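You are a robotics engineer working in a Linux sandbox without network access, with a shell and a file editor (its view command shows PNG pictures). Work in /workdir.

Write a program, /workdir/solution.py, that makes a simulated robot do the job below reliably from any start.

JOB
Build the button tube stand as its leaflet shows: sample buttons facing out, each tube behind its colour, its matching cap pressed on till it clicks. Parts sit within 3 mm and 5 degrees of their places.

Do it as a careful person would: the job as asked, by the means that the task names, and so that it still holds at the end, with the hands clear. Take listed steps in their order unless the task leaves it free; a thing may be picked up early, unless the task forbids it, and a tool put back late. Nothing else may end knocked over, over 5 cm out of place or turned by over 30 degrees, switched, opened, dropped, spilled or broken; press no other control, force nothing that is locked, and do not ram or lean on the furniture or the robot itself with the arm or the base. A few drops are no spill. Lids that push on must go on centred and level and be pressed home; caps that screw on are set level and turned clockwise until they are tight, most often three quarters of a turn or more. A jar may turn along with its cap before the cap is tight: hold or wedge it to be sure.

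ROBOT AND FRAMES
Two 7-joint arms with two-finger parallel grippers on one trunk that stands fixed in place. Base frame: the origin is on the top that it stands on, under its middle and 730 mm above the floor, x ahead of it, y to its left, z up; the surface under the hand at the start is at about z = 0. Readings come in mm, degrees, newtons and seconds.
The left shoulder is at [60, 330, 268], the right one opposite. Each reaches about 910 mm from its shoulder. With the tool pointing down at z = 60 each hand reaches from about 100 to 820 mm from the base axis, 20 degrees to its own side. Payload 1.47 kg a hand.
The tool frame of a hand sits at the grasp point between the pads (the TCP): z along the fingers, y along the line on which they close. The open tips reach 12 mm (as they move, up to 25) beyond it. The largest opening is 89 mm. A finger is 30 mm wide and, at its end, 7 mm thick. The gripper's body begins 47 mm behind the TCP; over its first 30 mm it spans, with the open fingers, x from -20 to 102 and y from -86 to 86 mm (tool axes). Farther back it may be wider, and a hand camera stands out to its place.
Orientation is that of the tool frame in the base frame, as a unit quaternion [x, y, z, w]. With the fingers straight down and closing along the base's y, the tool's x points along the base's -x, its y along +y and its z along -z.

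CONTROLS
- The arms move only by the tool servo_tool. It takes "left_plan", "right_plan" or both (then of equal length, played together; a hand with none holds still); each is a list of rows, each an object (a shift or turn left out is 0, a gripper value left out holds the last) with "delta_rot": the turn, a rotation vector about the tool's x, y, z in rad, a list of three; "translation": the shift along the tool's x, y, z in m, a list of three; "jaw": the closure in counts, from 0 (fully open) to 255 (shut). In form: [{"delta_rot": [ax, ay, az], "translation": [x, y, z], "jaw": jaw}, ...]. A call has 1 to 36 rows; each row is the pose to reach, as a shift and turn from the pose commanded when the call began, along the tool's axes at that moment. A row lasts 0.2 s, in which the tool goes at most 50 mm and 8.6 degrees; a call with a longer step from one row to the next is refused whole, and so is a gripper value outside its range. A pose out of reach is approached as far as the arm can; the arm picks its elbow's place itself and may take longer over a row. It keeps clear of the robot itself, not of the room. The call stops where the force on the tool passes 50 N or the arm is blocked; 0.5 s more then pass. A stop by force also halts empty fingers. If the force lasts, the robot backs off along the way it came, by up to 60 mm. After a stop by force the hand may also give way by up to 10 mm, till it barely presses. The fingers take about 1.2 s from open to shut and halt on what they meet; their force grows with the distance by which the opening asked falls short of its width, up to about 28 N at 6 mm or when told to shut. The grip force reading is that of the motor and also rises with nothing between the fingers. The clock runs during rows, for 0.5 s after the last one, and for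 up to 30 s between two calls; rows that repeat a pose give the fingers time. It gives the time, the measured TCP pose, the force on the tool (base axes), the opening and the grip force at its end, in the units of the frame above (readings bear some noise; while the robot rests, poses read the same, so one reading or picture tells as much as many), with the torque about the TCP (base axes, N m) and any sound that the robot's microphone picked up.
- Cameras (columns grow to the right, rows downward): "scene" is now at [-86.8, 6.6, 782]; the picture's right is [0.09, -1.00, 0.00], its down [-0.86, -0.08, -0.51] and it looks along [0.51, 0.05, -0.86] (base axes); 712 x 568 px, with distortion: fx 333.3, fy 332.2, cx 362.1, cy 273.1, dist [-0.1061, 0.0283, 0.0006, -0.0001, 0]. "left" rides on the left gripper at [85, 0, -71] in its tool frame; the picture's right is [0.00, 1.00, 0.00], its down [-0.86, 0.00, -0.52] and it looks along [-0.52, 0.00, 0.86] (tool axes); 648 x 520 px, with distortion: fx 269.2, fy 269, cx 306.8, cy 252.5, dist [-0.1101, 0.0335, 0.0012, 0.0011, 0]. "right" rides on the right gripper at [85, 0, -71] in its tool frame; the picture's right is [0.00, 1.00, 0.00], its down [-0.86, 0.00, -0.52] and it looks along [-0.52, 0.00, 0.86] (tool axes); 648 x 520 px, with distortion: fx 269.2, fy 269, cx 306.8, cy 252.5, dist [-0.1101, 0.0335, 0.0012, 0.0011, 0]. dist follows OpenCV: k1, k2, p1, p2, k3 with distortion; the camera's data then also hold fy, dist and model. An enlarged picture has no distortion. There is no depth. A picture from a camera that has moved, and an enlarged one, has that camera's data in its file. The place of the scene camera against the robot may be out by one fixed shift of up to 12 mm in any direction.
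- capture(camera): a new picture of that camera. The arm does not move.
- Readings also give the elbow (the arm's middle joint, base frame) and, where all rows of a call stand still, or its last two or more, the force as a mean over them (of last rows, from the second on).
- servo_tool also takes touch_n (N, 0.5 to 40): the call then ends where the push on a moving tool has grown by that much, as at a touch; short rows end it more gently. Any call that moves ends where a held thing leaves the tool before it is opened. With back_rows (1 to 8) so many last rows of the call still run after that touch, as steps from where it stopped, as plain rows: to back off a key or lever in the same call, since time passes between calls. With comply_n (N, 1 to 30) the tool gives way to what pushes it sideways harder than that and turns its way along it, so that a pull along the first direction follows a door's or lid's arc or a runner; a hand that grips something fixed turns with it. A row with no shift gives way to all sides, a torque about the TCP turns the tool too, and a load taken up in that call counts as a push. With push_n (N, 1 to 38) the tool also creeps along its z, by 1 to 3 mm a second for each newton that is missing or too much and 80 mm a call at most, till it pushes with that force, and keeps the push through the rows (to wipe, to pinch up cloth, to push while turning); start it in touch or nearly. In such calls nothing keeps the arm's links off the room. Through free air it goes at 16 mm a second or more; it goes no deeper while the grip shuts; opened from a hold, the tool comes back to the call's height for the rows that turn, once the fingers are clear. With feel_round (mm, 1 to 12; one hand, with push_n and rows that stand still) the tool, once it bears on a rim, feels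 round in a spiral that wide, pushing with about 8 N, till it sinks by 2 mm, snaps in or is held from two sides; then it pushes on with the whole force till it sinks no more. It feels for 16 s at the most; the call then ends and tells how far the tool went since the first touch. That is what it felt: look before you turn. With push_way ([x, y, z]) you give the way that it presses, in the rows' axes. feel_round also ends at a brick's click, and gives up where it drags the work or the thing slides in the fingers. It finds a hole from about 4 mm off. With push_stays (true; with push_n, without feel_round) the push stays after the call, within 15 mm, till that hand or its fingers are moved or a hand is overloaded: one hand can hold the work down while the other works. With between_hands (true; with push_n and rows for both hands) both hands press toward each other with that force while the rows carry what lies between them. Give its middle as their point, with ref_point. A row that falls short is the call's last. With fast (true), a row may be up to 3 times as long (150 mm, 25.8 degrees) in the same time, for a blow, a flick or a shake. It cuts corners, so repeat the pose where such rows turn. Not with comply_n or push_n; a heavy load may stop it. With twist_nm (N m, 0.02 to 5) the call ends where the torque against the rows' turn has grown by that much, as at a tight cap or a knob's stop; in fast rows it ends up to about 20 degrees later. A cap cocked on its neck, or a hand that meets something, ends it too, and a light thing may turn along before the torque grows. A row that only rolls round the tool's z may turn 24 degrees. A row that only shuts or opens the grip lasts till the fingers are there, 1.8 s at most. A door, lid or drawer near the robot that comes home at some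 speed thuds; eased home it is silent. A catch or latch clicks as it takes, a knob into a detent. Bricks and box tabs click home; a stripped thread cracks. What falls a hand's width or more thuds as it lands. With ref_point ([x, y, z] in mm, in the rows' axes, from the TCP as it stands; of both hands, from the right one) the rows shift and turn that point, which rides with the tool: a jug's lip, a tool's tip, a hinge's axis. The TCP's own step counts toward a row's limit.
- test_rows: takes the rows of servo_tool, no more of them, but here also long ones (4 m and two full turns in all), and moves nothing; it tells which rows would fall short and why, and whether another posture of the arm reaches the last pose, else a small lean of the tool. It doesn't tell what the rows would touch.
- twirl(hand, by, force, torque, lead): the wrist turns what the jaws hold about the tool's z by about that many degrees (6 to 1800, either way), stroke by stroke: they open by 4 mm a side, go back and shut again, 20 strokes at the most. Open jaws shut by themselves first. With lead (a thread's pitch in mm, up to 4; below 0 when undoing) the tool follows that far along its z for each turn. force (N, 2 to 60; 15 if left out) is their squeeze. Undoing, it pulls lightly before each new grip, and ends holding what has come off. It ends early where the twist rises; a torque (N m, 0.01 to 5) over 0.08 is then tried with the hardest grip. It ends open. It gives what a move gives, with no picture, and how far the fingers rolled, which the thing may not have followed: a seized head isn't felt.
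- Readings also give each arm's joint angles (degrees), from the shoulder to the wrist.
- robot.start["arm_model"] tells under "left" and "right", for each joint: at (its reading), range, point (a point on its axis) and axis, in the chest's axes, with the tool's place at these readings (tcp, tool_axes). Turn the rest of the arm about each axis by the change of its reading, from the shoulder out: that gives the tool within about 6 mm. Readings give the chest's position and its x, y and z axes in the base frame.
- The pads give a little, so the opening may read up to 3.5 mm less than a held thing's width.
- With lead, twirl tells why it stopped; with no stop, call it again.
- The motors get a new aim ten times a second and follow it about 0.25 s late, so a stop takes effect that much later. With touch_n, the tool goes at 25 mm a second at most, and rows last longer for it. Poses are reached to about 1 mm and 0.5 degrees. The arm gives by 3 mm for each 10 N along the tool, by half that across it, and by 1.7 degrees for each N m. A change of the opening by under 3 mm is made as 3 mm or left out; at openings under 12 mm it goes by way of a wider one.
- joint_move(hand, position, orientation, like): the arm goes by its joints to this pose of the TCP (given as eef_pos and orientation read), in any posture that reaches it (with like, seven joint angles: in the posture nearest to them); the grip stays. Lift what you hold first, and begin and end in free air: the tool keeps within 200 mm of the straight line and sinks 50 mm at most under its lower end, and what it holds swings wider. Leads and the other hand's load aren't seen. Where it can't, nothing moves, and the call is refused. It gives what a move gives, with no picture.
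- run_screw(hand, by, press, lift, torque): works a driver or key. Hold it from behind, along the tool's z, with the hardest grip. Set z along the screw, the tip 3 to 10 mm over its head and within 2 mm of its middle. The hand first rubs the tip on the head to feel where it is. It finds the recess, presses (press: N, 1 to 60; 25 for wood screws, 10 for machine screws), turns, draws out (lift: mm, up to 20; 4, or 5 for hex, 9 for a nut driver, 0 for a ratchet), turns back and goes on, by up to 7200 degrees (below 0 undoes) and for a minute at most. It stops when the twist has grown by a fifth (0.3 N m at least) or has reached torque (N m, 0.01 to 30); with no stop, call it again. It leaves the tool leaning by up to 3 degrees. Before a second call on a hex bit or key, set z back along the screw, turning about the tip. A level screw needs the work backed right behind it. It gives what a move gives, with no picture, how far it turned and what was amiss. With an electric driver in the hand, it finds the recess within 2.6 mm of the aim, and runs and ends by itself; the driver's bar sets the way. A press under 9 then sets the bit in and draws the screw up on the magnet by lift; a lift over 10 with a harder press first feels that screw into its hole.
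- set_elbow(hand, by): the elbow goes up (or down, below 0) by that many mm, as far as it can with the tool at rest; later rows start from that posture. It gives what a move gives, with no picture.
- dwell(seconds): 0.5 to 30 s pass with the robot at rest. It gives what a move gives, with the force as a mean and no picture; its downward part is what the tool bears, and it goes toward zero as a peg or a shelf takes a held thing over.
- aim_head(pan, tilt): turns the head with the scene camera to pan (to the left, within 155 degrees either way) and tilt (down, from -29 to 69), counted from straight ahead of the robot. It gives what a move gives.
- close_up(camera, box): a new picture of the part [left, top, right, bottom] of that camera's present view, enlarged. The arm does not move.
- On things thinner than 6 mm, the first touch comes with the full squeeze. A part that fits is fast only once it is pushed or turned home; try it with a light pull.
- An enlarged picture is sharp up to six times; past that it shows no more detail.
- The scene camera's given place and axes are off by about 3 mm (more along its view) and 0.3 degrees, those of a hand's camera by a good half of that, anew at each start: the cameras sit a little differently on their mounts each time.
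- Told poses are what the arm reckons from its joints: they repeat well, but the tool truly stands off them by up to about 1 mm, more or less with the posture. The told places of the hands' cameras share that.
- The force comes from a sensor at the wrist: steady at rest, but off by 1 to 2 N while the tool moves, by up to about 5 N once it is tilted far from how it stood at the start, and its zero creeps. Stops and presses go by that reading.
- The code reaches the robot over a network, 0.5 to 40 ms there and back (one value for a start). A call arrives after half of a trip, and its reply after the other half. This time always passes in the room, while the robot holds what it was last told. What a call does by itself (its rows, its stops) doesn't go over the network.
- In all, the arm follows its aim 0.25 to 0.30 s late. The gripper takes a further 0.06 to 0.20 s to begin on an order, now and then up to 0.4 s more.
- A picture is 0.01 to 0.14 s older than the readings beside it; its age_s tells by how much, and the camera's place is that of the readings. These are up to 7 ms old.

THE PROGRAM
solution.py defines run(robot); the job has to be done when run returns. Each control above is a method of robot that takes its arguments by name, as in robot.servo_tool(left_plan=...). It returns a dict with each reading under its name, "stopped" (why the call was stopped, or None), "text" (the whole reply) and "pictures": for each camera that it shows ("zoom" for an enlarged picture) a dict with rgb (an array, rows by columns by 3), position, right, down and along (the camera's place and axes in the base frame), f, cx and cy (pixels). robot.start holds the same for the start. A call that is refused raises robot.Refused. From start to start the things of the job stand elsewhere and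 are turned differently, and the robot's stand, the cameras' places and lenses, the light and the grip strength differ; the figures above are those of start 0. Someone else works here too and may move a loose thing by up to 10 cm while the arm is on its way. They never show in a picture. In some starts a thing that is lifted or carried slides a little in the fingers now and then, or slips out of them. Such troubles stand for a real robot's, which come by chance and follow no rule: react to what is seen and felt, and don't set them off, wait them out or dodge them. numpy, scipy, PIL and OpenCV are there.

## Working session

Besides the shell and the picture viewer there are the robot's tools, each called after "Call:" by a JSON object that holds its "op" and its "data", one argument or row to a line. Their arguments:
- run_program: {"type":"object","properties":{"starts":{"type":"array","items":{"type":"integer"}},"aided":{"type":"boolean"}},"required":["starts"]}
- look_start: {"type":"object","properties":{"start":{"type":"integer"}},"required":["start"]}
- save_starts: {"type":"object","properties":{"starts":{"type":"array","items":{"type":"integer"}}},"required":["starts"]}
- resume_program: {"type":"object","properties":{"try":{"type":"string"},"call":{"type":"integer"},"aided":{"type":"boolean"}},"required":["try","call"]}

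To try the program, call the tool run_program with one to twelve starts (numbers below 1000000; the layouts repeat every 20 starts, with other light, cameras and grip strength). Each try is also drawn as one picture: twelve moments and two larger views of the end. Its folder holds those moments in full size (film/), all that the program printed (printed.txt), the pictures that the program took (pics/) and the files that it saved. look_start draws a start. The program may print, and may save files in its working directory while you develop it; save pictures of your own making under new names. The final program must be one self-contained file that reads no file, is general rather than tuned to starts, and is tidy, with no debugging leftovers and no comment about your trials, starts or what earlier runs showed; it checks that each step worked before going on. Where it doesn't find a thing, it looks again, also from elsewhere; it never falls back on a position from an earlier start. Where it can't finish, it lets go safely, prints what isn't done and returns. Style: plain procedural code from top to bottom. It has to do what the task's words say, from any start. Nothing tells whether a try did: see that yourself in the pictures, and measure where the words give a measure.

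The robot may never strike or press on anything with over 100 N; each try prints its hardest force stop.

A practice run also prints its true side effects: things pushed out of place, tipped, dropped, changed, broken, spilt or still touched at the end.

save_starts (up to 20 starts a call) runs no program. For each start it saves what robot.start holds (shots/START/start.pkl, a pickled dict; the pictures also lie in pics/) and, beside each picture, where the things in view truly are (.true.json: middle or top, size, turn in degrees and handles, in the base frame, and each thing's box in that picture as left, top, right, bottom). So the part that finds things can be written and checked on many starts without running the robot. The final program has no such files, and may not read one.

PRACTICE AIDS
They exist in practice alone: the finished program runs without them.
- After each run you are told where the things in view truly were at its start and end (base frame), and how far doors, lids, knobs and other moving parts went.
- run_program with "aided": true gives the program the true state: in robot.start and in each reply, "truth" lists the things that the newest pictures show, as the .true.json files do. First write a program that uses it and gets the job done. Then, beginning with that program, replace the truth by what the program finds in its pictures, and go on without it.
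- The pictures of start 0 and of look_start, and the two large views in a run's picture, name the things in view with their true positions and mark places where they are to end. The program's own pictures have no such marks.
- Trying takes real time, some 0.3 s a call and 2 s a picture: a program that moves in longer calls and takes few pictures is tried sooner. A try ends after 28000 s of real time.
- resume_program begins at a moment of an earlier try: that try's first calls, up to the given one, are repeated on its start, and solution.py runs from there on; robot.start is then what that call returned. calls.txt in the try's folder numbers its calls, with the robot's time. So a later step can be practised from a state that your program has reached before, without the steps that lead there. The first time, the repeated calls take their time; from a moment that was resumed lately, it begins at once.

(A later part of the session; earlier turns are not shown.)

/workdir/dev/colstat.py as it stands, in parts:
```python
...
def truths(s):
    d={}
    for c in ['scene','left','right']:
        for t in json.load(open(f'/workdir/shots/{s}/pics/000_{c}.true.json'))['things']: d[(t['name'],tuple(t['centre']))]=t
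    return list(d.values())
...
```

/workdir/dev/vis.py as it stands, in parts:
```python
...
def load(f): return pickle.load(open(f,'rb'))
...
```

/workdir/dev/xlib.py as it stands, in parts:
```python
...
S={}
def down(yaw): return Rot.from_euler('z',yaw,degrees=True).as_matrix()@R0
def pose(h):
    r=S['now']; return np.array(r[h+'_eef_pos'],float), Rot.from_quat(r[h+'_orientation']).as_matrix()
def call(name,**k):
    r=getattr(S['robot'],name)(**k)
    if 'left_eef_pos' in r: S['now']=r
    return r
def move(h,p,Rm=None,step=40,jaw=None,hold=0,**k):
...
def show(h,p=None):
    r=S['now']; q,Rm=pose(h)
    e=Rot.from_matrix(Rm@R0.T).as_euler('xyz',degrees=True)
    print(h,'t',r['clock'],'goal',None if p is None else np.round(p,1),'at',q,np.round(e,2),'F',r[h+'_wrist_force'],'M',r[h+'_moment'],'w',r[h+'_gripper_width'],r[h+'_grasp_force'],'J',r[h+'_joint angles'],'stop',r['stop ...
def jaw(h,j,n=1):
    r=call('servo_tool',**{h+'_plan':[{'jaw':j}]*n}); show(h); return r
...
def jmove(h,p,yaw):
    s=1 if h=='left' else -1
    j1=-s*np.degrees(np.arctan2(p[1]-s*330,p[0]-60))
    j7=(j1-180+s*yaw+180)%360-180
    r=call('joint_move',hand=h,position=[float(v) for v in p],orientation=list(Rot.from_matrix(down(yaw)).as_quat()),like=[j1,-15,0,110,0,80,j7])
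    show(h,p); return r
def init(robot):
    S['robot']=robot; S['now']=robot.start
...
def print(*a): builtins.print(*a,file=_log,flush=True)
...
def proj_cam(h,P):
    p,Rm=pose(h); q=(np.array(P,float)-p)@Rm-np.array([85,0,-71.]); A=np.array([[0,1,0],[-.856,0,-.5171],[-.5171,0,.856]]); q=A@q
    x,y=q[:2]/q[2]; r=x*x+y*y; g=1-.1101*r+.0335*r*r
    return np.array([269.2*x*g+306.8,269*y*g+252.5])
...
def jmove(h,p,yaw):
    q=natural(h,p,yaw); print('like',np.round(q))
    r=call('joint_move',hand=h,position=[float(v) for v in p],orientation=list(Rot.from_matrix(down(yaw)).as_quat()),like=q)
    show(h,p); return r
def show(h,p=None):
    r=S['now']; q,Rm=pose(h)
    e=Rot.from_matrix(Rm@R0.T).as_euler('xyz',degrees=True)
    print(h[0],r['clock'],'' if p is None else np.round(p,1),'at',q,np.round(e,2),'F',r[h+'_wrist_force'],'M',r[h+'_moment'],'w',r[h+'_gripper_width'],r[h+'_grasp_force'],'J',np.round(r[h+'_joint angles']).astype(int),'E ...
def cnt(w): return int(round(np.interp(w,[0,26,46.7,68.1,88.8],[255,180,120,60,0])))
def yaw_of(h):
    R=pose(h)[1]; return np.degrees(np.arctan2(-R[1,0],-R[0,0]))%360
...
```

```bash
cd /workdir; python3 - <<'E'
import pickle, numpy as np
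from PIL import Image
ims=[]
for s in range(0,20):
    st=pickle.load(open(f'shots/{s}/start.pkl','rb'))
    ims.append(Image.fromarray(st['pictures']['scene']['rgb']).crop((160,120,660,420)))
M=Image.new('RGB',(2000,1500))
for k,i in enumerate(ims): M.paste(i,((k%4)*500,(k//4)*300))
M.save('v.png')
print([k for k in st.keys()])
import sys; sys.path.insert(0,'dev')
from colstat import truths
for s in range(20):
    st=pickle.load(open(f'shots/{s}/start.pkl','rb'))
    T=truths(s); print(s,[t['centre'] for t in T if t['name']=='holed plate'],st['left_eef_pos'],st['right_eef_pos'],st['head pan, tilt'],np.round(st['pictures']['scene']['position']))
E
```

```text
['stopped', 'text', 'clock', 'left_eef_pos', 'left_orientation', 'left_wrist_force', 'left_moment', 'left_gripper_width', 'left_grasp_force', 'left_joint angles', 'left_elbow', 'right_eef_pos', 'right_orientation', 'right_wrist_force', 'right_moment', 'right_gripper_width', 'right_grasp_force', 'right_joint angles', 'right_elbow', 'chest position', 'chest axes', 'head pan, tilt', 'pictures', 'arm_model']
0 [[355.0, 0.0, 26.0]] [364.0, 144.3, 337.5] [401.3, -230.0, 318.8] [5.2, 59.4] [-87.   7. 782.]
1 [[405.0, 50.0, 26.0]] [423.4, 186.4, 256.3] [382.1, -85.8, 319.7] [7.5, 58.6] [-86.  10. 783.]
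2 [[355.0, 0.0, 26.0]] [372.3, 121.4, 308.5] [364.1, -143.9, 347.5] [1.7, 59.7] [-87.   2. 782.]
3 [[355.0, 0.0, 26.0]] [365.9, 138.9, 359.4] [354.9, -165.0, 323.8] [0.4, 60.4] [-88.   0. 781.]
4 [[355.0, 0.0, 26.0]] [375.7, 110.6, 311.1] [415.8, -202.5, 277.2] [4.9, 60.3] [-88.   6. 781.]
5 [[405.0, 50.0, 26.0]] [420.1, 193.4, 290.4] [460.6, -167.9, 255.4] [6.1, 58.9] [-86.   8. 783.]
6 [[405.0, -200.0, 26.0]] [459.6, -55.4, 255.6] [186.6, -710.3, 262.7] [-18.7, 58.5] [-89. -24. 783.]
7 [[405.0, -150.0, 26.0]] [462.1, 28.1, 318.5] [400.2, -418.5, 350.1] [-15.2, 58.6] [-88. -20. 783.]
8 [[355.0, 0.0, 26.0]] [372.7, 119.1, 312.4] [405.0, -224.1, 293.6] [4.8, 61.5] [-90.   6. 779.]
9 [[355.0, 0.0, 26.0]] [354.1, 166.4, 321.0] [344.8, -186.1, 354.4] [1.5, 60.6] [-88.   2. 780.]
10 [[405.0, -100.0, 26.0]] [456.7, 74.2, 258.1] [382.9, -259.9, 329.0] [-6.4, 59.4] [-87.  -8. 782.]
11 [[405.0, -200.0, 26.0]] [461.9, -15.6, 344.3] [360.2, -530.4, 317.0] [-13.3, 58.2] [-87. -17. 784.]
12 [[405.0, -200.0, 26.0]] [530.0, -28.2, 264.6] [186.5, -710.0, 277.8] [-19.8, 58.3] [-90. -25. 783.]
13 [[355.0, 0.0, 26.0]] [421.3, 191.8, 274.3] [368.4, -132.0, 311.0] [0.6, 61.2] [-89.   1. 780.]
14 [[355.0, 0.0, 26.0]] [372.7, 120.9, 335.8] [409.2, -217.2, 274.0] [5.2, 60.7] [-89.   6. 780.]
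15 [[355.0, 0.0, 26.0]] [376.9, 105.3, 313.0] [339.1, -195.8, 342.3] [-0.4, 60.8] [-88.  -1. 780.]
16 [[405.0, -150.0, 26.0]] [462.2, -31.7, 329.8] [336.2, -364.5, 344.7] [-15.5, 59.4] [-89. -20. 782.]
17 [[355.0, 0.0, 26.0]] [364.9, 139.7, 324.9] [422.9, -188.5, 287.0] [5.7, 60.5] [-88.   7. 781.]
18 [[405.0, -100.0, 26.0]] [383.2, 82.3, 359.5] [342.4, -310.4, 356.2] [-10.9, 58.4] [-87. -14. 783.]
19 [[355.0, 0.0, 26.0]] [431.0, 168.2, 296.4] [414.0, -207.7, 303.3] [3.1, 60.5] [-88.   4. 780.]
```

View /workdir/v.png

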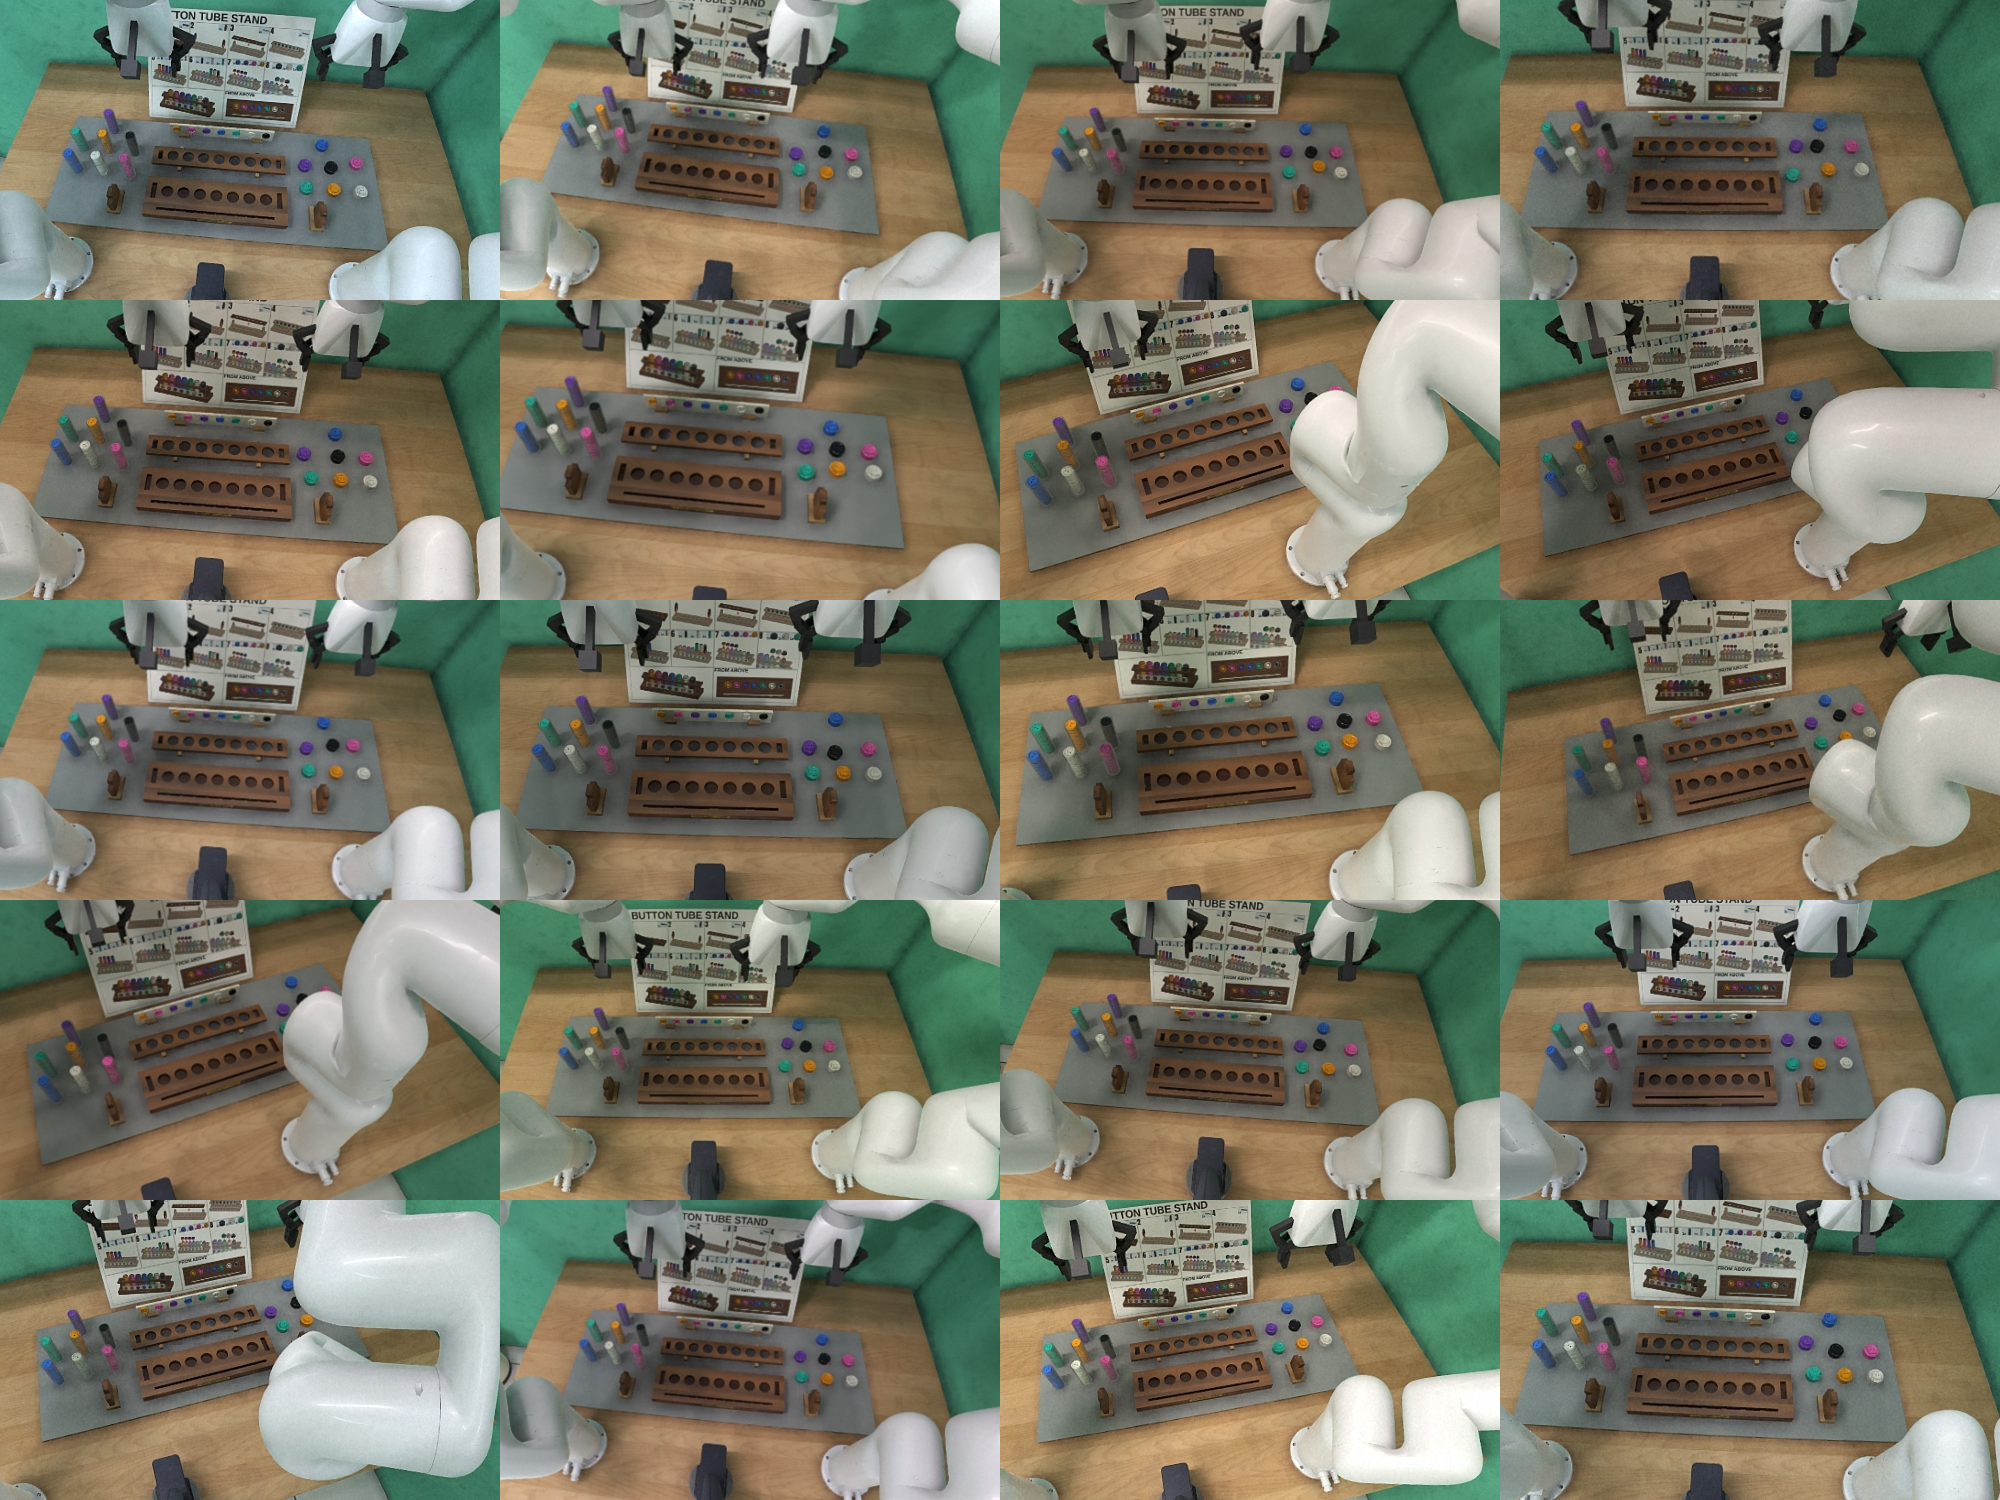

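```bash
cd /workdir; cat > dev/a1.py <<'E'
ORDER=['blue','purple','pink','orange','black','white','teal']
SEAT={'orange':120,'pink':80,'purple':40,'blue':0,'teal':-40,'white':-80,'black':-120}
W={}
NP=[0]
def rz(a): return Rot.from_euler('z',a,degrees=True).as_matrix()
def learn(T):
    for t in T:
        n=t['name']
        if n=='end piece':
            k=[k for k in('end0','end1') if k in W]
            d=[np.linalg.norm(np.array(W[q]['centre'])-t['centre']) for q in k]
            n=k[int(np.argmin(d))] if k and (min(d)<200 or len(k)==2) else 'end%d'%len(k)
        if n in W and np.linalg.norm(np.array(W[n]['centre'])-t['centre'])>2.5 and n!=S.get('busy'): print('   !! moved',n,W[n]['centre'],'->',t['centre'],t['yaw'],t['tilt'])
        W[n]=t
def pic(cam,name,P=None,w=0):
    if P is None: r=call('capture',camera=cam); p=dict(r['pictures'][cam])
    else:
        if cam=='scene': box=P
        else:
            u,v=proj_cam(cam,P); u=np.clip(u,w/2,648-w/2); v=np.clip(v,w*.4,520-w*.4); box=[u-w/2,v-w*.4,u+w/2,v+w*.4]
        r=call('close_up',camera=cam,box=[float(b) for b in box]); p=dict(r['pictures']['zoom'])
    learn(r['truth'])
    if cam!='scene': p['tcp'],p['R']=pose(cam); p['width']=S['now'][cam+'_gripper_width']
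    p['cam']=cam; p['truth']={k:dict(v) for k,v in W.items()}; NP[0]+=1
    pickle.dump(p,open(f'{NP[0]:03d}_{name}.pkl','wb'))
    return p
def C(n): return np.array(W[n]['centre'],float)
def byaw(): return (W['tube stand base']['yaw']+180)%180-90
def B(x,y,z):
    q=C('tube stand base')+rz(byaw())@[x,y,0]; q[2]=z; return q
def park(h):
    if S.get('park'+h): return
    s=1 if h=='left' else -1
    p,_=pose(h)
    if p[2]<200: move(h,[p[0],p[1],220])
    jmove(h,[300,s*450,330],180-90*s); S['park'+h]=1
def use(pts):
    def cost(s):
        d=[np.hypot(p[0]-60,p[1]-330*s) for p in pts]; return max(max(215-q,q-640) for q in d)
    return 'left' if cost(1)<=cost(-1) else 'right'
def go(h,p,yaw,**k):
    if S.get('park'+h):
        park('left' if h=='right' else 'right'); S['park'+h]=0
        jmove(h,[p[0],p[1],max(p[2],220)],yaw)
    elif abs((yaw-yaw_of(h)))>100:
        q=pose(h)[0]
        if q[2]<195: move(h,[q[0],q[1],200])
        jmove(h,[p[0],p[1],max(p[2],200)],yaw)
    return move(h,p,yaw,**k)
def settle(h,p,yaw):
    for i in range(2):
        q,_=pose(h)
        if np.abs(q-p)[:2].max()<.45: return
        move(h,p,yaw)
def inhand(h,n,tag):
    p,R=pose(h); print('   inhand',tag,n,(C(n)-p)@R,'yaw',W[n]['yaw'],'tilt',W[n]['tilt'])
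def sink(h,z,force=5):
    p,R=pose(h); d=R.T@[0,0,z-p[2]]; n=int(np.ceil(abs(z-p[2])/20))
    r=call('servo_tool',**{h+'_plan':[{'translation':list(d*(i+1)/n/1000)} for i in range(n)]},touch_n=force); show(h); return r
def feel(h,push=8,rad=4):
    r=call('servo_tool',**{h+'_plan':[{}]*2},push_n=push,feel_round=rad); show(h); return r
def insert(h,z):
    for k in range(3):
        sink(h,z-3)
        if pose(h)[0][2]<z+2.5: return True
        print('   RIM',pose(h)[0][2]-z)
        feel(h)
        if pose(h)[0][2]<z+2.5: return True
    print('   !! NOT IN'); return False
def pick(n,pts,yawf,zg,hover,opening,width,carry,off=(0,0,0),w=260):
    for attempt in range(3):
        S['busy']=None
        h=use([C(n)]+pts); print('== pick',n,h,attempt)
        for k in range(3):
            c=C(n); yaw=yawf(h); t=c+rz(yaw-90)@off
            go(h,[t[0],t[1],max(hover,150)],yaw,jaw=cnt(opening))
            pic(h,n.replace(' ','_')+'_hover',c,w)
            if np.linalg.norm(C(n)-c)<4: break
        if W[n]['tilt']>20: print('   !! LYING',n,W[n]); pic(h,'lying'); return None
        move(h,[t[0],t[1],hover],yaw)
        r=move(h,[t[0],t[1],zg],yaw,touch_n=6)
        if pose(h)[0][2]>zg+3: print('   !! bumped'); move(h,[t[0],t[1],150],yaw); pic(h,'bump'); continue
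        S['busy']=n
        r=jaw(h,255); g=pose(h)[0][2]
        if abs(r[h+'_gripper_width']-width)>3.5:
            print('   !! missed'); jaw(h,cnt(opening)); move(h,[t[0],t[1],150],yaw); pic(h,'miss'); continue
        r=move(h,[t[0],t[1],carry],yaw,step=20)
        if lost(h,n,width,opening): continue
        return h,g,yaw
def lost(h,n,width,opening):
    r=S['now']
    if r['stopped'] or abs(r[h+'_gripper_width']-width)>3.5:
        print('   !! LOST?',n,r['stopped'],r.get('heard')); call('dwell',seconds=1); show(h); pic(h,'lost'); pic('scene','lost_s',[150,150,650,450]); print('   ',W[n])
        if abs(S['now'][h+'_gripper_width']-width)>3.5:
            jaw(h,cnt(opening)); p=pose(h)[0]; move(h,[p[0],p[1],220]); return True
    return False
def fix(h,n,nom):
    p,R=pose(h); d=(C(n)-p)@R-nom
    inhand(h,n,'at')
    if np.abs(d).max()>1.9 or W[n]['tilt']>1: print('   !! SLID',n,d,W[n]['tilt']); return R@d
    return np.zeros(3)
def leave(h,opening,z=155):
    jaw(h,cnt(opening)); p=pose(h)[0]; move(h,[p[0],p[1],z],step=20)
def run(robot):
    init(robot); learn(robot.start['truth'])
    o=C('holed plate')-[355,0,26]
    for n,c in(('tube stand base',[240,0,21]),('white tube cap',[300,-365,19]),('black tube cap',[365,-295,19])): W.setdefault(n,{'centre':list(o+c),'yaw':-90,'tilt':0})
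    park('right'); park('left')
    pic('scene','scene',[150,150,650,450])
    for s in(1,-1):
        t=o+[350,s*280,300]; h=use([t]); go(h,t,180-90*s if False else 180); pic(h,'survey')
    for e in sorted(['end0','end1'],key=lambda n:-C(n)[1]):
      for rep in range(2):
        s=np.sign(C(e)[1]-o[1])
        got=pick(e,[B(12,153*s,0)],lambda h:180+(W[e]['yaw']+180)%180-90,76,115,40,12,108,w=220)
        if not got: return
        h,g,yaw=got
        t=B(12,153*s,g+32); move(h,t,180+byaw(),step=25)
        if lost(h,e,12,40): continue
        pic(h,e+'_over',t-[0,0,60],220); t=B(12,153*s,g+32)-fix(h,e,[0,0,g-45])
        settle(h,t,180+byaw()); insert(h,t[2]-21); leave(h,40); break
    n='holed plate'
    for rep in range(2):
        got=pick(n,[B(12,0,0)],lambda h:(90 if h=='left' else 270)+(W[n]['yaw']+180)%180-90,39,80,68,52,120,w=600)
        if not got: return
        h,g,yaw=got; yaw=round(yaw/90)*90
        t=B(12,0,g+78); move(h,t,yaw+byaw(),step=25)
        if lost(h,n,52,68): continue
        pic(h,'plate_over'); t=B(12,0,g+78)-fix(h,n,[0,0,g-26])
        settle(h,t,yaw+byaw()); insert(h,t[2]-26); leave(h,68); break
    n='sample strip'
    for rep in range(2):
        got=pick(n,[B(-34,0,0)],lambda h:(90 if h=='left' else 270)+(W[n]['yaw']+180)%180-90,56,90,30,10.3,150,w=600)
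        if not got: return
        h,g,yaw=got; yaw=round(yaw/90)*90
        t=B(-36.15,0,150); move(h,t,yaw+byaw(),step=25)
        if lost(h,n,10.3,30): continue
        pic(h,'strip_over'); d=fix(h,n,[0,0,g-31]); Rl=down(yaw+byaw()); Rt=Rl@Rot.from_euler('y',-3,degrees=True).as_matrix()
        arm=np.array([140,0,g-9.])+Rl.T@d
        corner=B(-36.15,0,19)+Rl@[140,0,0]
        move(h,corner+[0,0,24]-Rl@[3,0,0]-Rt@arm,Rt,step=15); settle(h,corner+[0,0,24]-Rl@[3,0,0]-Rt@arm,Rt)
        pic(h,'strip_low')
        z=(corner+[0,0,6]-Rt@arm)[2]; sink(h,z,4)
        if pose(h)[0][2]>z+3: print('   RIM'); feel(h,6,3)
        p=pose(h)[0]; q=corner+[0,0,4]+Rl@[.7,0,0]-Rt@arm; q=q+Rl[:,1]*((p-q)@Rl[:,1]); move(h,q,Rt,touch_n=6)
        q2=corner+[0,0,2]+Rl@[.3,0,0]-Rl@arm; q2=q2+Rl[:,1]*((p-q2)@Rl[:,1]); move(h,q2,Rl,touch_n=8)
        insert(h,q2[2]-2); leave(h,15); break
    for c in ORDER:
      n=c+' button tube'
      for rep in range(2):
        got=pick(n,[B(12,SEAT[c],0)],lambda h:90,100,132,46,28,210,w=260)
        if not got: break
        h,g,yaw=got
        t=B(12,SEAT[c],210); move(h,t,90+byaw(),step=30)
        if lost(h,n,28,46): continue
        t=B(12,SEAT[c],g+84); move(h,t,90+byaw())
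        pic(h,c+'_tube_over',t-[0,0,45],300); t=B(12,SEAT[c],g+84)-fix(h,n,[0,0,g-54])
        settle(h,t,90+byaw()); insert(h,t[2]-74); leave(h,42); break
    for c in ORDER:
      n=c+' tube cap'
      if W[c+' button tube']['centre'][2]<60 or W[c+' button tube']['tilt']>10: continue
      for rep in range(2):
        got=pick(n,[B(12,SEAT[c],0)],lambda h:90,35.5,62,48,33,155,w=200)
        if not got: break
        h,g,yaw=got
        t=B(12,SEAT[c],155); move(h,t,90+byaw(),step=30)
        if lost(h,n,33,48): continue
        pic(h,c+'_cap_over',t-[0,0,25],200); t=C(c+' button tube'); t[2]=g+110; t=t-fix(h,n,[0,0,g-19])
        move(h,t,90+byaw()); settle(h,t,90+byaw()); z=t[2]-20.7
        r=sink(h,z-3,4)
        if pose(h)[0][2]>z+3: print('   RIM'); r=feel(h,8,3)
        if 'heard' not in r: r=sink(h,pose(h)[0][2]-13,22)
        snapped='heard' in r
        p=pose(h)[0]; move(h,p+[0,0,3]) if r[h+'_wrist_force'][2]>6 else 0
        leave(h,46,165)
        if not snapped:
            print('   !! no snap'); t=C(c+' button tube'); t[2]=150; move(h,t,90+byaw(),jaw=255,hold=4); sink(h,125,32); move(h,t+[0,0,15],90+byaw())
        break
    S['busy']=None
    p=B(12,0,260); go(h,p,180); pic(h,'final')
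    park('left'); park('right'); pic('scene','final_s',[150,150,650,450])
E
cat dev/xlib.py dev/a1.py > solution.py; python3 -c "import ast;ast.parse(open('solution.py').read())"
```

```text
(no output)
```

Call:
{"op": "run_program", "data": {
  "starts": [1,6,10],
  "aided": true
}}

```text
start 1: the program ran to its end; ended at 480 s after 291 calls; force stops 0; side effects: none; picture: runs/011_start1/film.png
truly, at the start (base frame, mm): holed plate middle [405.0, 50.0, 26.0], turned -90.0 degrees; sample strip middle [488.0, 50.0, 31.0], turned -90.0 degrees; end piece middle [270.0, 295.0, 45.0], turned -90.0 degrees; end piece middle [270.0, -195.0, 45.0], turned -90.0 degrees; orange button tube middle [415.0, 345.0, 54.0], turned -90.0 degrees; pink button tube middle [350.0, 275.0, 54.0], turned -90.0 degrees; purple button tube middle [480.0, 345.0, 54.0], turned -90.0 degrees; blue button tube middle [350.0, 415.0, 54.0], turned -90.0 degrees; teal button tube middle [415.0, 415.0, 54.0], turned -90.0 degrees; white button tube middle [350.0, 345.0, 54.0], turned -90.0 degrees; black button tube middle [415.0, 275.0, 54.0], turned -90.0 degrees; orange tube cap middle [350.0, -245.0, 19.0], turned -90.0 degrees; pink tube cap middle [415.0, -315.0, 19.0], turned -90.0 degrees; purple tube cap middle [398.0, -168.0, 19.0], turned -81.0 degrees; blue tube cap middle [480.0, -245.0, 19.0], turned -90.0 degrees; teal tube cap middle [350.0, -175.0, 19.0], turned -90.0 degrees
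truly, at the end (base frame, mm): holed plate middle [302.0, 47.0, 78.0], turned -91.0 degrees; sample strip middle [253.0, 48.0, 41.0], turned -91.0 degrees; end piece middle [304.0, 200.0, 56.0], turned -91.0 degrees; end piece middle [300.0, -106.0, 56.0], turned -91.0 degrees; orange button tube middle [303.0, 167.0, 64.0], turned -87.0 degrees; pink button tube middle [303.0, 128.0, 64.0], turned -90.0 degrees; purple button tube middle [302.0, 88.0, 64.0], turned -87.0 degrees; blue button tube middle [302.0, 47.0, 64.0], turned -88.0 degrees; teal button tube middle [301.0, 7.0, 64.0], turned -90.0 degrees; white button tube middle [301.0, -32.0, 64.0], turned -91.0 degrees; black button tube middle [300.0, -73.0, 64.0], turned -91.0 degrees; orange tube cap middle [303.0, 167.0, 107.0], turned -89.0 degrees; pink tube cap middle [415.0, -315.0, 19.0], turned -90.0 degrees; purple tube cap middle [398.0, -168.0, 19.0], turned -82.0 degrees; blue tube cap middle [302.0, 47.0, 107.0], turned -90.0 degrees; teal tube cap middle [347.0, -176.0, 19.0], turned -91.0 degrees

start 6: the program ran to its end; ended at 408 s after 284 calls; force stops 0; side effects: none; picture: runs/011_start6/film.png
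truly, at the start (base frame, mm): holed plate middle [405.0, -200.0, 26.0], turned -90.0 degrees; sample strip middle [488.0, -200.0, 31.0], turned -90.0 degrees; end piece middle [270.0, 45.0, 45.0], turned -90.0 degrees; end piece middle [270.0, -445.0, 45.0], turned -90.0 degrees; orange button tube middle [415.0, 95.0, 54.0], turned -90.0 degrees; pink button tube middle [350.0, 25.0, 54.0], turned -90.0 degrees; purple button tube middle [480.0, 95.0, 54.0], turned -90.0 degrees; blue button tube middle [350.0, 165.0, 54.0], turned -90.0 degrees; teal button tube middle [415.0, 165.0, 54.0], turned -90.0 degrees; white button tube middle [350.0, 95.0, 54.0], turned -90.0 degrees; black button tube middle [415.0, 25.0, 54.0], turned -90.0 degrees; orange tube cap middle [350.0, -495.0, 19.0], turned -90.0 degrees; pink tube cap middle [415.0, -565.0, 19.0], turned -90.0 degrees; purple tube cap middle [415.0, -425.0, 19.0], turned -90.0 degrees; blue tube cap middle [470.0, -484.0, 19.0], turned -49.0 degrees; teal tube cap middle [350.0, -425.0, 19.0], turned -90.0 degrees
truly, at the end (base frame, mm): holed plate middle [303.0, -200.0, 78.0], turned -90.0 degrees; sample strip middle [255.0, -199.0, 41.0], turned -90.0 degrees; end piece middle [303.0, -46.0, 56.0], turned -90.0 degrees; end piece middle [303.0, -352.0, 56.0], turned -90.0 degrees; orange button tube middle [303.0, -80.0, 64.0], turned -91.0 degrees; pink button tube middle [304.0, -119.0, 64.0], turned -82.0 degrees; purple button tube middle [303.0, -160.0, 64.0], turned -81.0 degrees; blue button tube middle [303.0, -200.0, 64.0], turned -90.0 degrees; teal button tube middle [303.0, -240.0, 64.0], turned -90.0 degrees; white button tube middle [302.0, -280.0, 64.0], turned -89.0 degrees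; black button tube middle [303.0, -319.0, 64.0], turned -90.0 degrees; orange tube cap middle [303.0, -80.0, 107.0], turned -91.0 degrees; pink tube cap middle [304.0, -119.0, 107.0], turned -91.0 degrees; purple tube cap middle [303.0, -160.0, 107.0], turned -90.0 degrees; blue tube cap middle [303.0, -200.0, 107.0], turned -49.0 degrees; teal tube cap middle [303.0, -240.0, 107.0], turned -90.0 degrees

start 10: the program ran to its end; ended at 453 s after 293 calls; force stops 0; side effects: none; picture: runs/011_start10/film.png
truly, at the start (base frame, mm): holed plate middle [405.0, -100.0, 26.0], turned -90.0 degrees; sample strip middle [488.0, -100.0, 31.0], turned -90.0 degrees; end piece middle [270.0, 145.0, 45.0], turned -90.0 degrees; end piece middle [270.0, -345.0, 45.0], turned -90.0 degrees; orange button tube middle [415.0, 195.0, 54.0], turned -90.0 degrees; pink button tube middle [350.0, 125.0, 54.0], turned -90.0 degrees; purple button tube middle [480.0, 195.0, 54.0], turned -90.0 degrees; blue button tube middle [350.0, 265.0, 54.0], turned -90.0 degrees; teal button tube middle [415.0, 265.0, 54.0], turned -90.0 degrees; white button tube middle [350.0, 195.0, 54.0], turned -90.0 degrees; black button tube middle [415.0, 125.0, 54.0], turned -90.0 degrees; orange tube cap middle [359.0, -390.0, 19.0], turned -33.0 degrees; pink tube cap middle [415.0, -465.0, 19.0], turned -90.0 degrees; purple tube cap middle [415.0, -325.0, 19.0], turned -90.0 degrees; blue tube cap middle [480.0, -395.0, 19.0], turned -90.0 degrees; teal tube cap middle [350.0, -325.0, 19.0], turned -90.0 degrees
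truly, at the end (base frame, mm): holed plate middle [306.0, -97.0, 78.0], turned -90.0 degrees; sample strip middle [257.0, -97.0, 41.0], turned -90.0 degrees; end piece middle [306.0, 55.0, 56.0], turned -90.0 degrees; end piece middle [305.0, -251.0, 56.0], turned -90.0 degrees; orange button tube middle [305.0, 22.0, 64.0], turned -91.0 degrees; pink button tube middle [305.0, -18.0, 64.0], turned -90.0 degrees; purple button tube middle [306.0, -58.0, 64.0], turned -90.0 degrees; blue button tube middle [305.0, -98.0, 64.0], turned -91.0 degrees; teal button tube middle [305.0, -138.0, 64.0], turned -90.0 degrees; white button tube middle [306.0, -177.0, 64.0], turned -90.0 degrees; black button tube middle [305.0, -217.0, 64.0], turned -90.0 degrees; orange tube cap middle [305.0, 22.0, 107.0], turned -33.0 degrees; pink tube cap middle [305.0, -18.0, 107.0], turned -90.0 degrees; purple tube cap middle [306.0, -58.0, 107.0], turned -90.0 degrees; blue tube cap middle [305.0, -98.0, 107.0], turned -83.0 degrees; teal tube cap middle [305.0, -138.0, 107.0], turned -91.0 degrees
```

```bash
cd /workdir; for s in 1 6 10; do echo "#### $s"; grep -E '!!|RIM|== pick' runs/011_start$s/log.txt | cut -c1-170 | tr '\n' ';' | sed 's/== pick /\n/g'; ls -l --time-style=full-iso runs/011_start$s/001* runs/011_start$s/*final_s* | awk '{print $7,$9}'; done
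```

```text
#### 1

end0 left 0;   RIM 11.0;
end1 left 0;   !! moved end0 [302.0, 203.0, 76.0] -> [302.0, 203.0, 56.0] -91.0 0;   RIM 11.799999999999997;
holed plate left 0;   !! moved end1 [302.0, -102.0, 76.0] -> [300.0, -103.0, 56.0] -90.0 0;
sample strip left 0;   !! moved holed plate [302.0, 50.0, 104.0] -> [302.0, 50.0, 78.0] -90.0 0;
blue button tube left 0;   !! moved sample strip [254.0, 50.0, 73.0] -> [254.0, 48.0, 41.0] -90.0 0;   RIM 63.5;
purple button tube left 0;   !! moved blue button tube [303.0, 50.0, 138.0] -> [302.0, 48.0, 64.0] -88.0 0;   RIM 12.299999999999997;
pink button tube left 0;   !! moved purple button tube [303.0, 90.0, 138.0] -> [302.0, 88.0, 64.0] -88.0 0;   RIM 13.900000000000006;
orange button tube left 0;   !! moved pink button tube [302.0, 132.0, 138.0] -> [303.0, 128.0, 64.0] -90.0 0;   RIM 63.19999999999999;
black button tube left 0;   !! moved orange button tube [302.0, 170.0, 138.0] -> [304.0, 168.0, 64.0] -87.0 0;   RIM 13.799999999999997;
white button tube left 0;   !! moved black button tube [302.0, -69.0, 137.0] -> [300.0, -74.0, 64.0] -91.0 0;   RIM 63.5;
teal button tube left 0;   !! moved white button tube [302.0, -30.0, 138.0] -> [301.0, -32.0, 64.0] -91.0 0;   RIM 63.900000000000006;
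blue tube cap right 0;   !! moved teal button tube [302.0, 11.0, 138.0] -> [300.0, 7.0, 64.0] -90.0 0;
purple tube cap right 0;   !! moved blue tube cap [302.0, 51.0, 139.0] -> [302.0, 47.0, 107.0] -90.0 0;   !! bumped;
purple tube cap right 1;   !! bumped;
purple tube cap right 2;   !! bumped;
pink tube cap right 0;   !! bumped;
pink tube cap right 1;   !! bumped;
pink tube cap right 2;   !! bumped;
orange tube cap right 0;
black tube cap right 0;   !! moved orange tube cap [301.0, 170.0, 136.0] -> [303.0, 167.0, 107.0] -89.0 0;   !! SLID black tube cap [ 174.95 -113.58  118.79] 0;   !! no snap;
white tube cap right 0;   !! bumped;
white tube cap right 1;   !! bumped;
white tube cap right 2;   !! bumped;
teal tube cap right 0;   !! bumped;
teal tube cap right 1;   !! bumped;
teal tube cap right 2;   !! bumped;23:05:56.336925981 runs/011_start1/001_scene.pkl
23:20:59.236769288 runs/011_start1/058_final_s.pkl
#### 6

end0 right 0;
end1 right 0;   !! moved end0 [302.0, -47.0, 77.0] -> [302.0, -47.0, 56.0] -90.0 0;
holed plate right 0;   !! moved end1 [301.0, -353.0, 76.0] -> [302.0, -353.0, 56.0] -90.0 0;
sample strip right 0;   !! moved holed plate [302.0, -201.0, 102.0] -> [302.0, -200.0, 78.0] -90.0 0;   !! LOST? sample strip stopped in row 4 (right hand): the held thing left the tool; the commanded pose is now the measured one None;
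sample strip right 1;
blue button tube right 0;   !! moved sample strip [254.0, -201.0, 73.0] -> [254.0, -199.0, 41.0] -90.0 0;
purple button tube left 0;   !! moved blue button tube [302.0, -199.0, 137.0] -> [303.0, -199.0, 64.0] -90.0 0;
pink button tube left 0;   !! moved purple button tube [303.0, -159.0, 139.0] -> [302.0, -160.0, 64.0] -81.0 0;
orange button tube left 0;   !! moved pink button tube [303.0, -120.0, 138.0] -> [302.0, -120.0, 64.0] -91.0 0;
black button tube right 0;   !! moved orange button tube [302.0, -80.0, 138.0] -> [302.0, -80.0, 64.0] -90.0 0;
white button tube right 0;   !! moved black button tube [303.0, -319.0, 138.0] -> [302.0, -319.0, 64.0] -90.0 0;   !! SLID white button tube [-1.97  0.7  -0.29] 1;
teal button tube right 0;   !! moved white button tube [301.0, -278.0, 138.0] -> [302.0, -280.0, 64.0] -89.0 0;
blue tube cap right 0;   !! moved teal button tube [302.0, -241.0, 139.0] -> [302.0, -240.0, 64.0] -90.0 0;
purple tube cap right 0;   !! moved blue tube cap [302.0, -201.0, 138.0] -> [302.0, -200.0, 107.0] -49.0 0;
pink tube cap right 0;   !! moved purple tube cap [302.0, -159.0, 139.0] -> [302.0, -160.0, 107.0] -90.0 0;   RIM;
orange tube cap right 0;   !! moved pink tube cap [301.0, -121.0, 138.0] -> [304.0, -119.0, 107.0] -91.0 0;
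black tube cap right 0;
white tube cap right 0;
teal tube cap right 0;   !! moved black tube cap [302.0, -320.0, 138.0] -> [303.0, -319.0, 107.0] -90.0 0;   !! moved white tube cap [302.0, -281.0, 140.0] -> [303.0, -280.0, 108.0] -90.0 1;   !! moved orange tube cap [302.0, -81.0, 141.0] -> [303.0, -80.0, 107.0] -91.0 0;   !! moved teal tube cap [302.0, -241.0, 138.0] -> [303.0, -240.0, 107.0] -90.0 0;23:05:59.556904339 runs/011_start6/001_scene.pkl
23:17:22.479302822 runs/011_start6/045_final_s.pkl
#### 10

end0 right 0;
end1 right 0;   !! moved end0 [301.0, 52.0, 77.0] -> [302.0, 53.0, 56.0] -90.0 0;   RIM 11.400000000000006;
holed plate right 0;   !! moved end1 [303.0, -252.0, 76.0] -> [302.0, -253.0, 56.0] -90.0 0;
sample strip right 0;   !! moved holed plate [302.0, -100.0, 104.0] -> [303.0, -99.0, 78.0] -90.0 0;
blue button tube left 0;   !! moved holed plate [303.0, -99.0, 78.0] -> [305.0, -97.0, 78.0] -90.0 0;   !! moved sample strip [255.0, -101.0, 72.0] -> [257.0, -97.0, 41.0] -90.0 0;   !! moved end0 [302.0, 53.0, 56.0] -> [305.0, 55.0, 56.0] -90.0 0;   !! moved end1 [302.0, -253.0, 56.0] -> [304.0, -251.0, 56.0] -90.0 0;   RIM 63.69999999999999;
purple button tube left 0;   !! moved blue button tube [303.0, -99.0, 138.0] -> [305.0, -98.0, 64.0] -90.0 0;   RIM 64.1;
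pink button tube left 0;   !! moved purple button tube [302.0, -60.0, 138.0] -> [305.0, -59.0, 64.0] -90.0 0;   RIM 64.19999999999999;
orange button tube left 0;   !! moved pink button tube [303.0, -18.0, 139.0] -> [304.0, -17.0, 64.0] -90.0 0;   RIM 63.79999999999998;
black button tube right 0;   !! moved orange button tube [302.0, 20.0, 138.0] -> [305.0, 23.0, 64.0] -90.0 0;   RIM 64.10000000000002;
white button tube left 0;   !! moved black button tube [301.0, -219.0, 138.0] -> [304.0, -218.0, 64.0] -90.0 0;   RIM 63.900000000000006;
teal button tube left 0;   !! moved white button tube [302.0, -180.0, 138.0] -> [305.0, -178.0, 64.0] -90.0 0;   RIM 63.89999999999998;
blue tube cap right 0;   !! moved teal button tube [302.0, -139.0, 138.0] -> [305.0, -139.0, 64.0] -90.0 0;   !! missed;
blue tube cap right 1;
purple tube cap right 0;   !! moved blue tube cap [302.0, -100.0, 139.0] -> [305.0, -98.0, 108.0] -83.0 1;
pink tube cap right 0;   !! moved purple tube cap [304.0, -59.0, 138.0] -> [305.0, -58.0, 107.0] -90.0 0;
orange tube cap right 0;   !! moved pink tube cap [303.0, -19.0, 138.0] -> [305.0, -18.0, 107.0] -90.0 0;   RIM;
black tube cap right 0;   !! moved orange tube cap [302.0, 20.0, 138.0] -> [305.0, 22.0, 107.0] -33.0 0;   !! SLID black tube cap [ 174.74 -112.2   119.19] 0;   !! no snap;
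white tube cap right 0;   !! SLID white tube cap [284.64 -49.11 119.67] 0;   !! no snap;
teal tube cap right 0;   !! moved teal tube cap [302.0, -140.0, 137.0] -> [305.0, -138.0, 107.0] -91.0 0;23:05:57.101546481 runs/011_start10/001_scene.pkl
23:18:36.396095806 runs/011_start10/044_final_s.pkl
```

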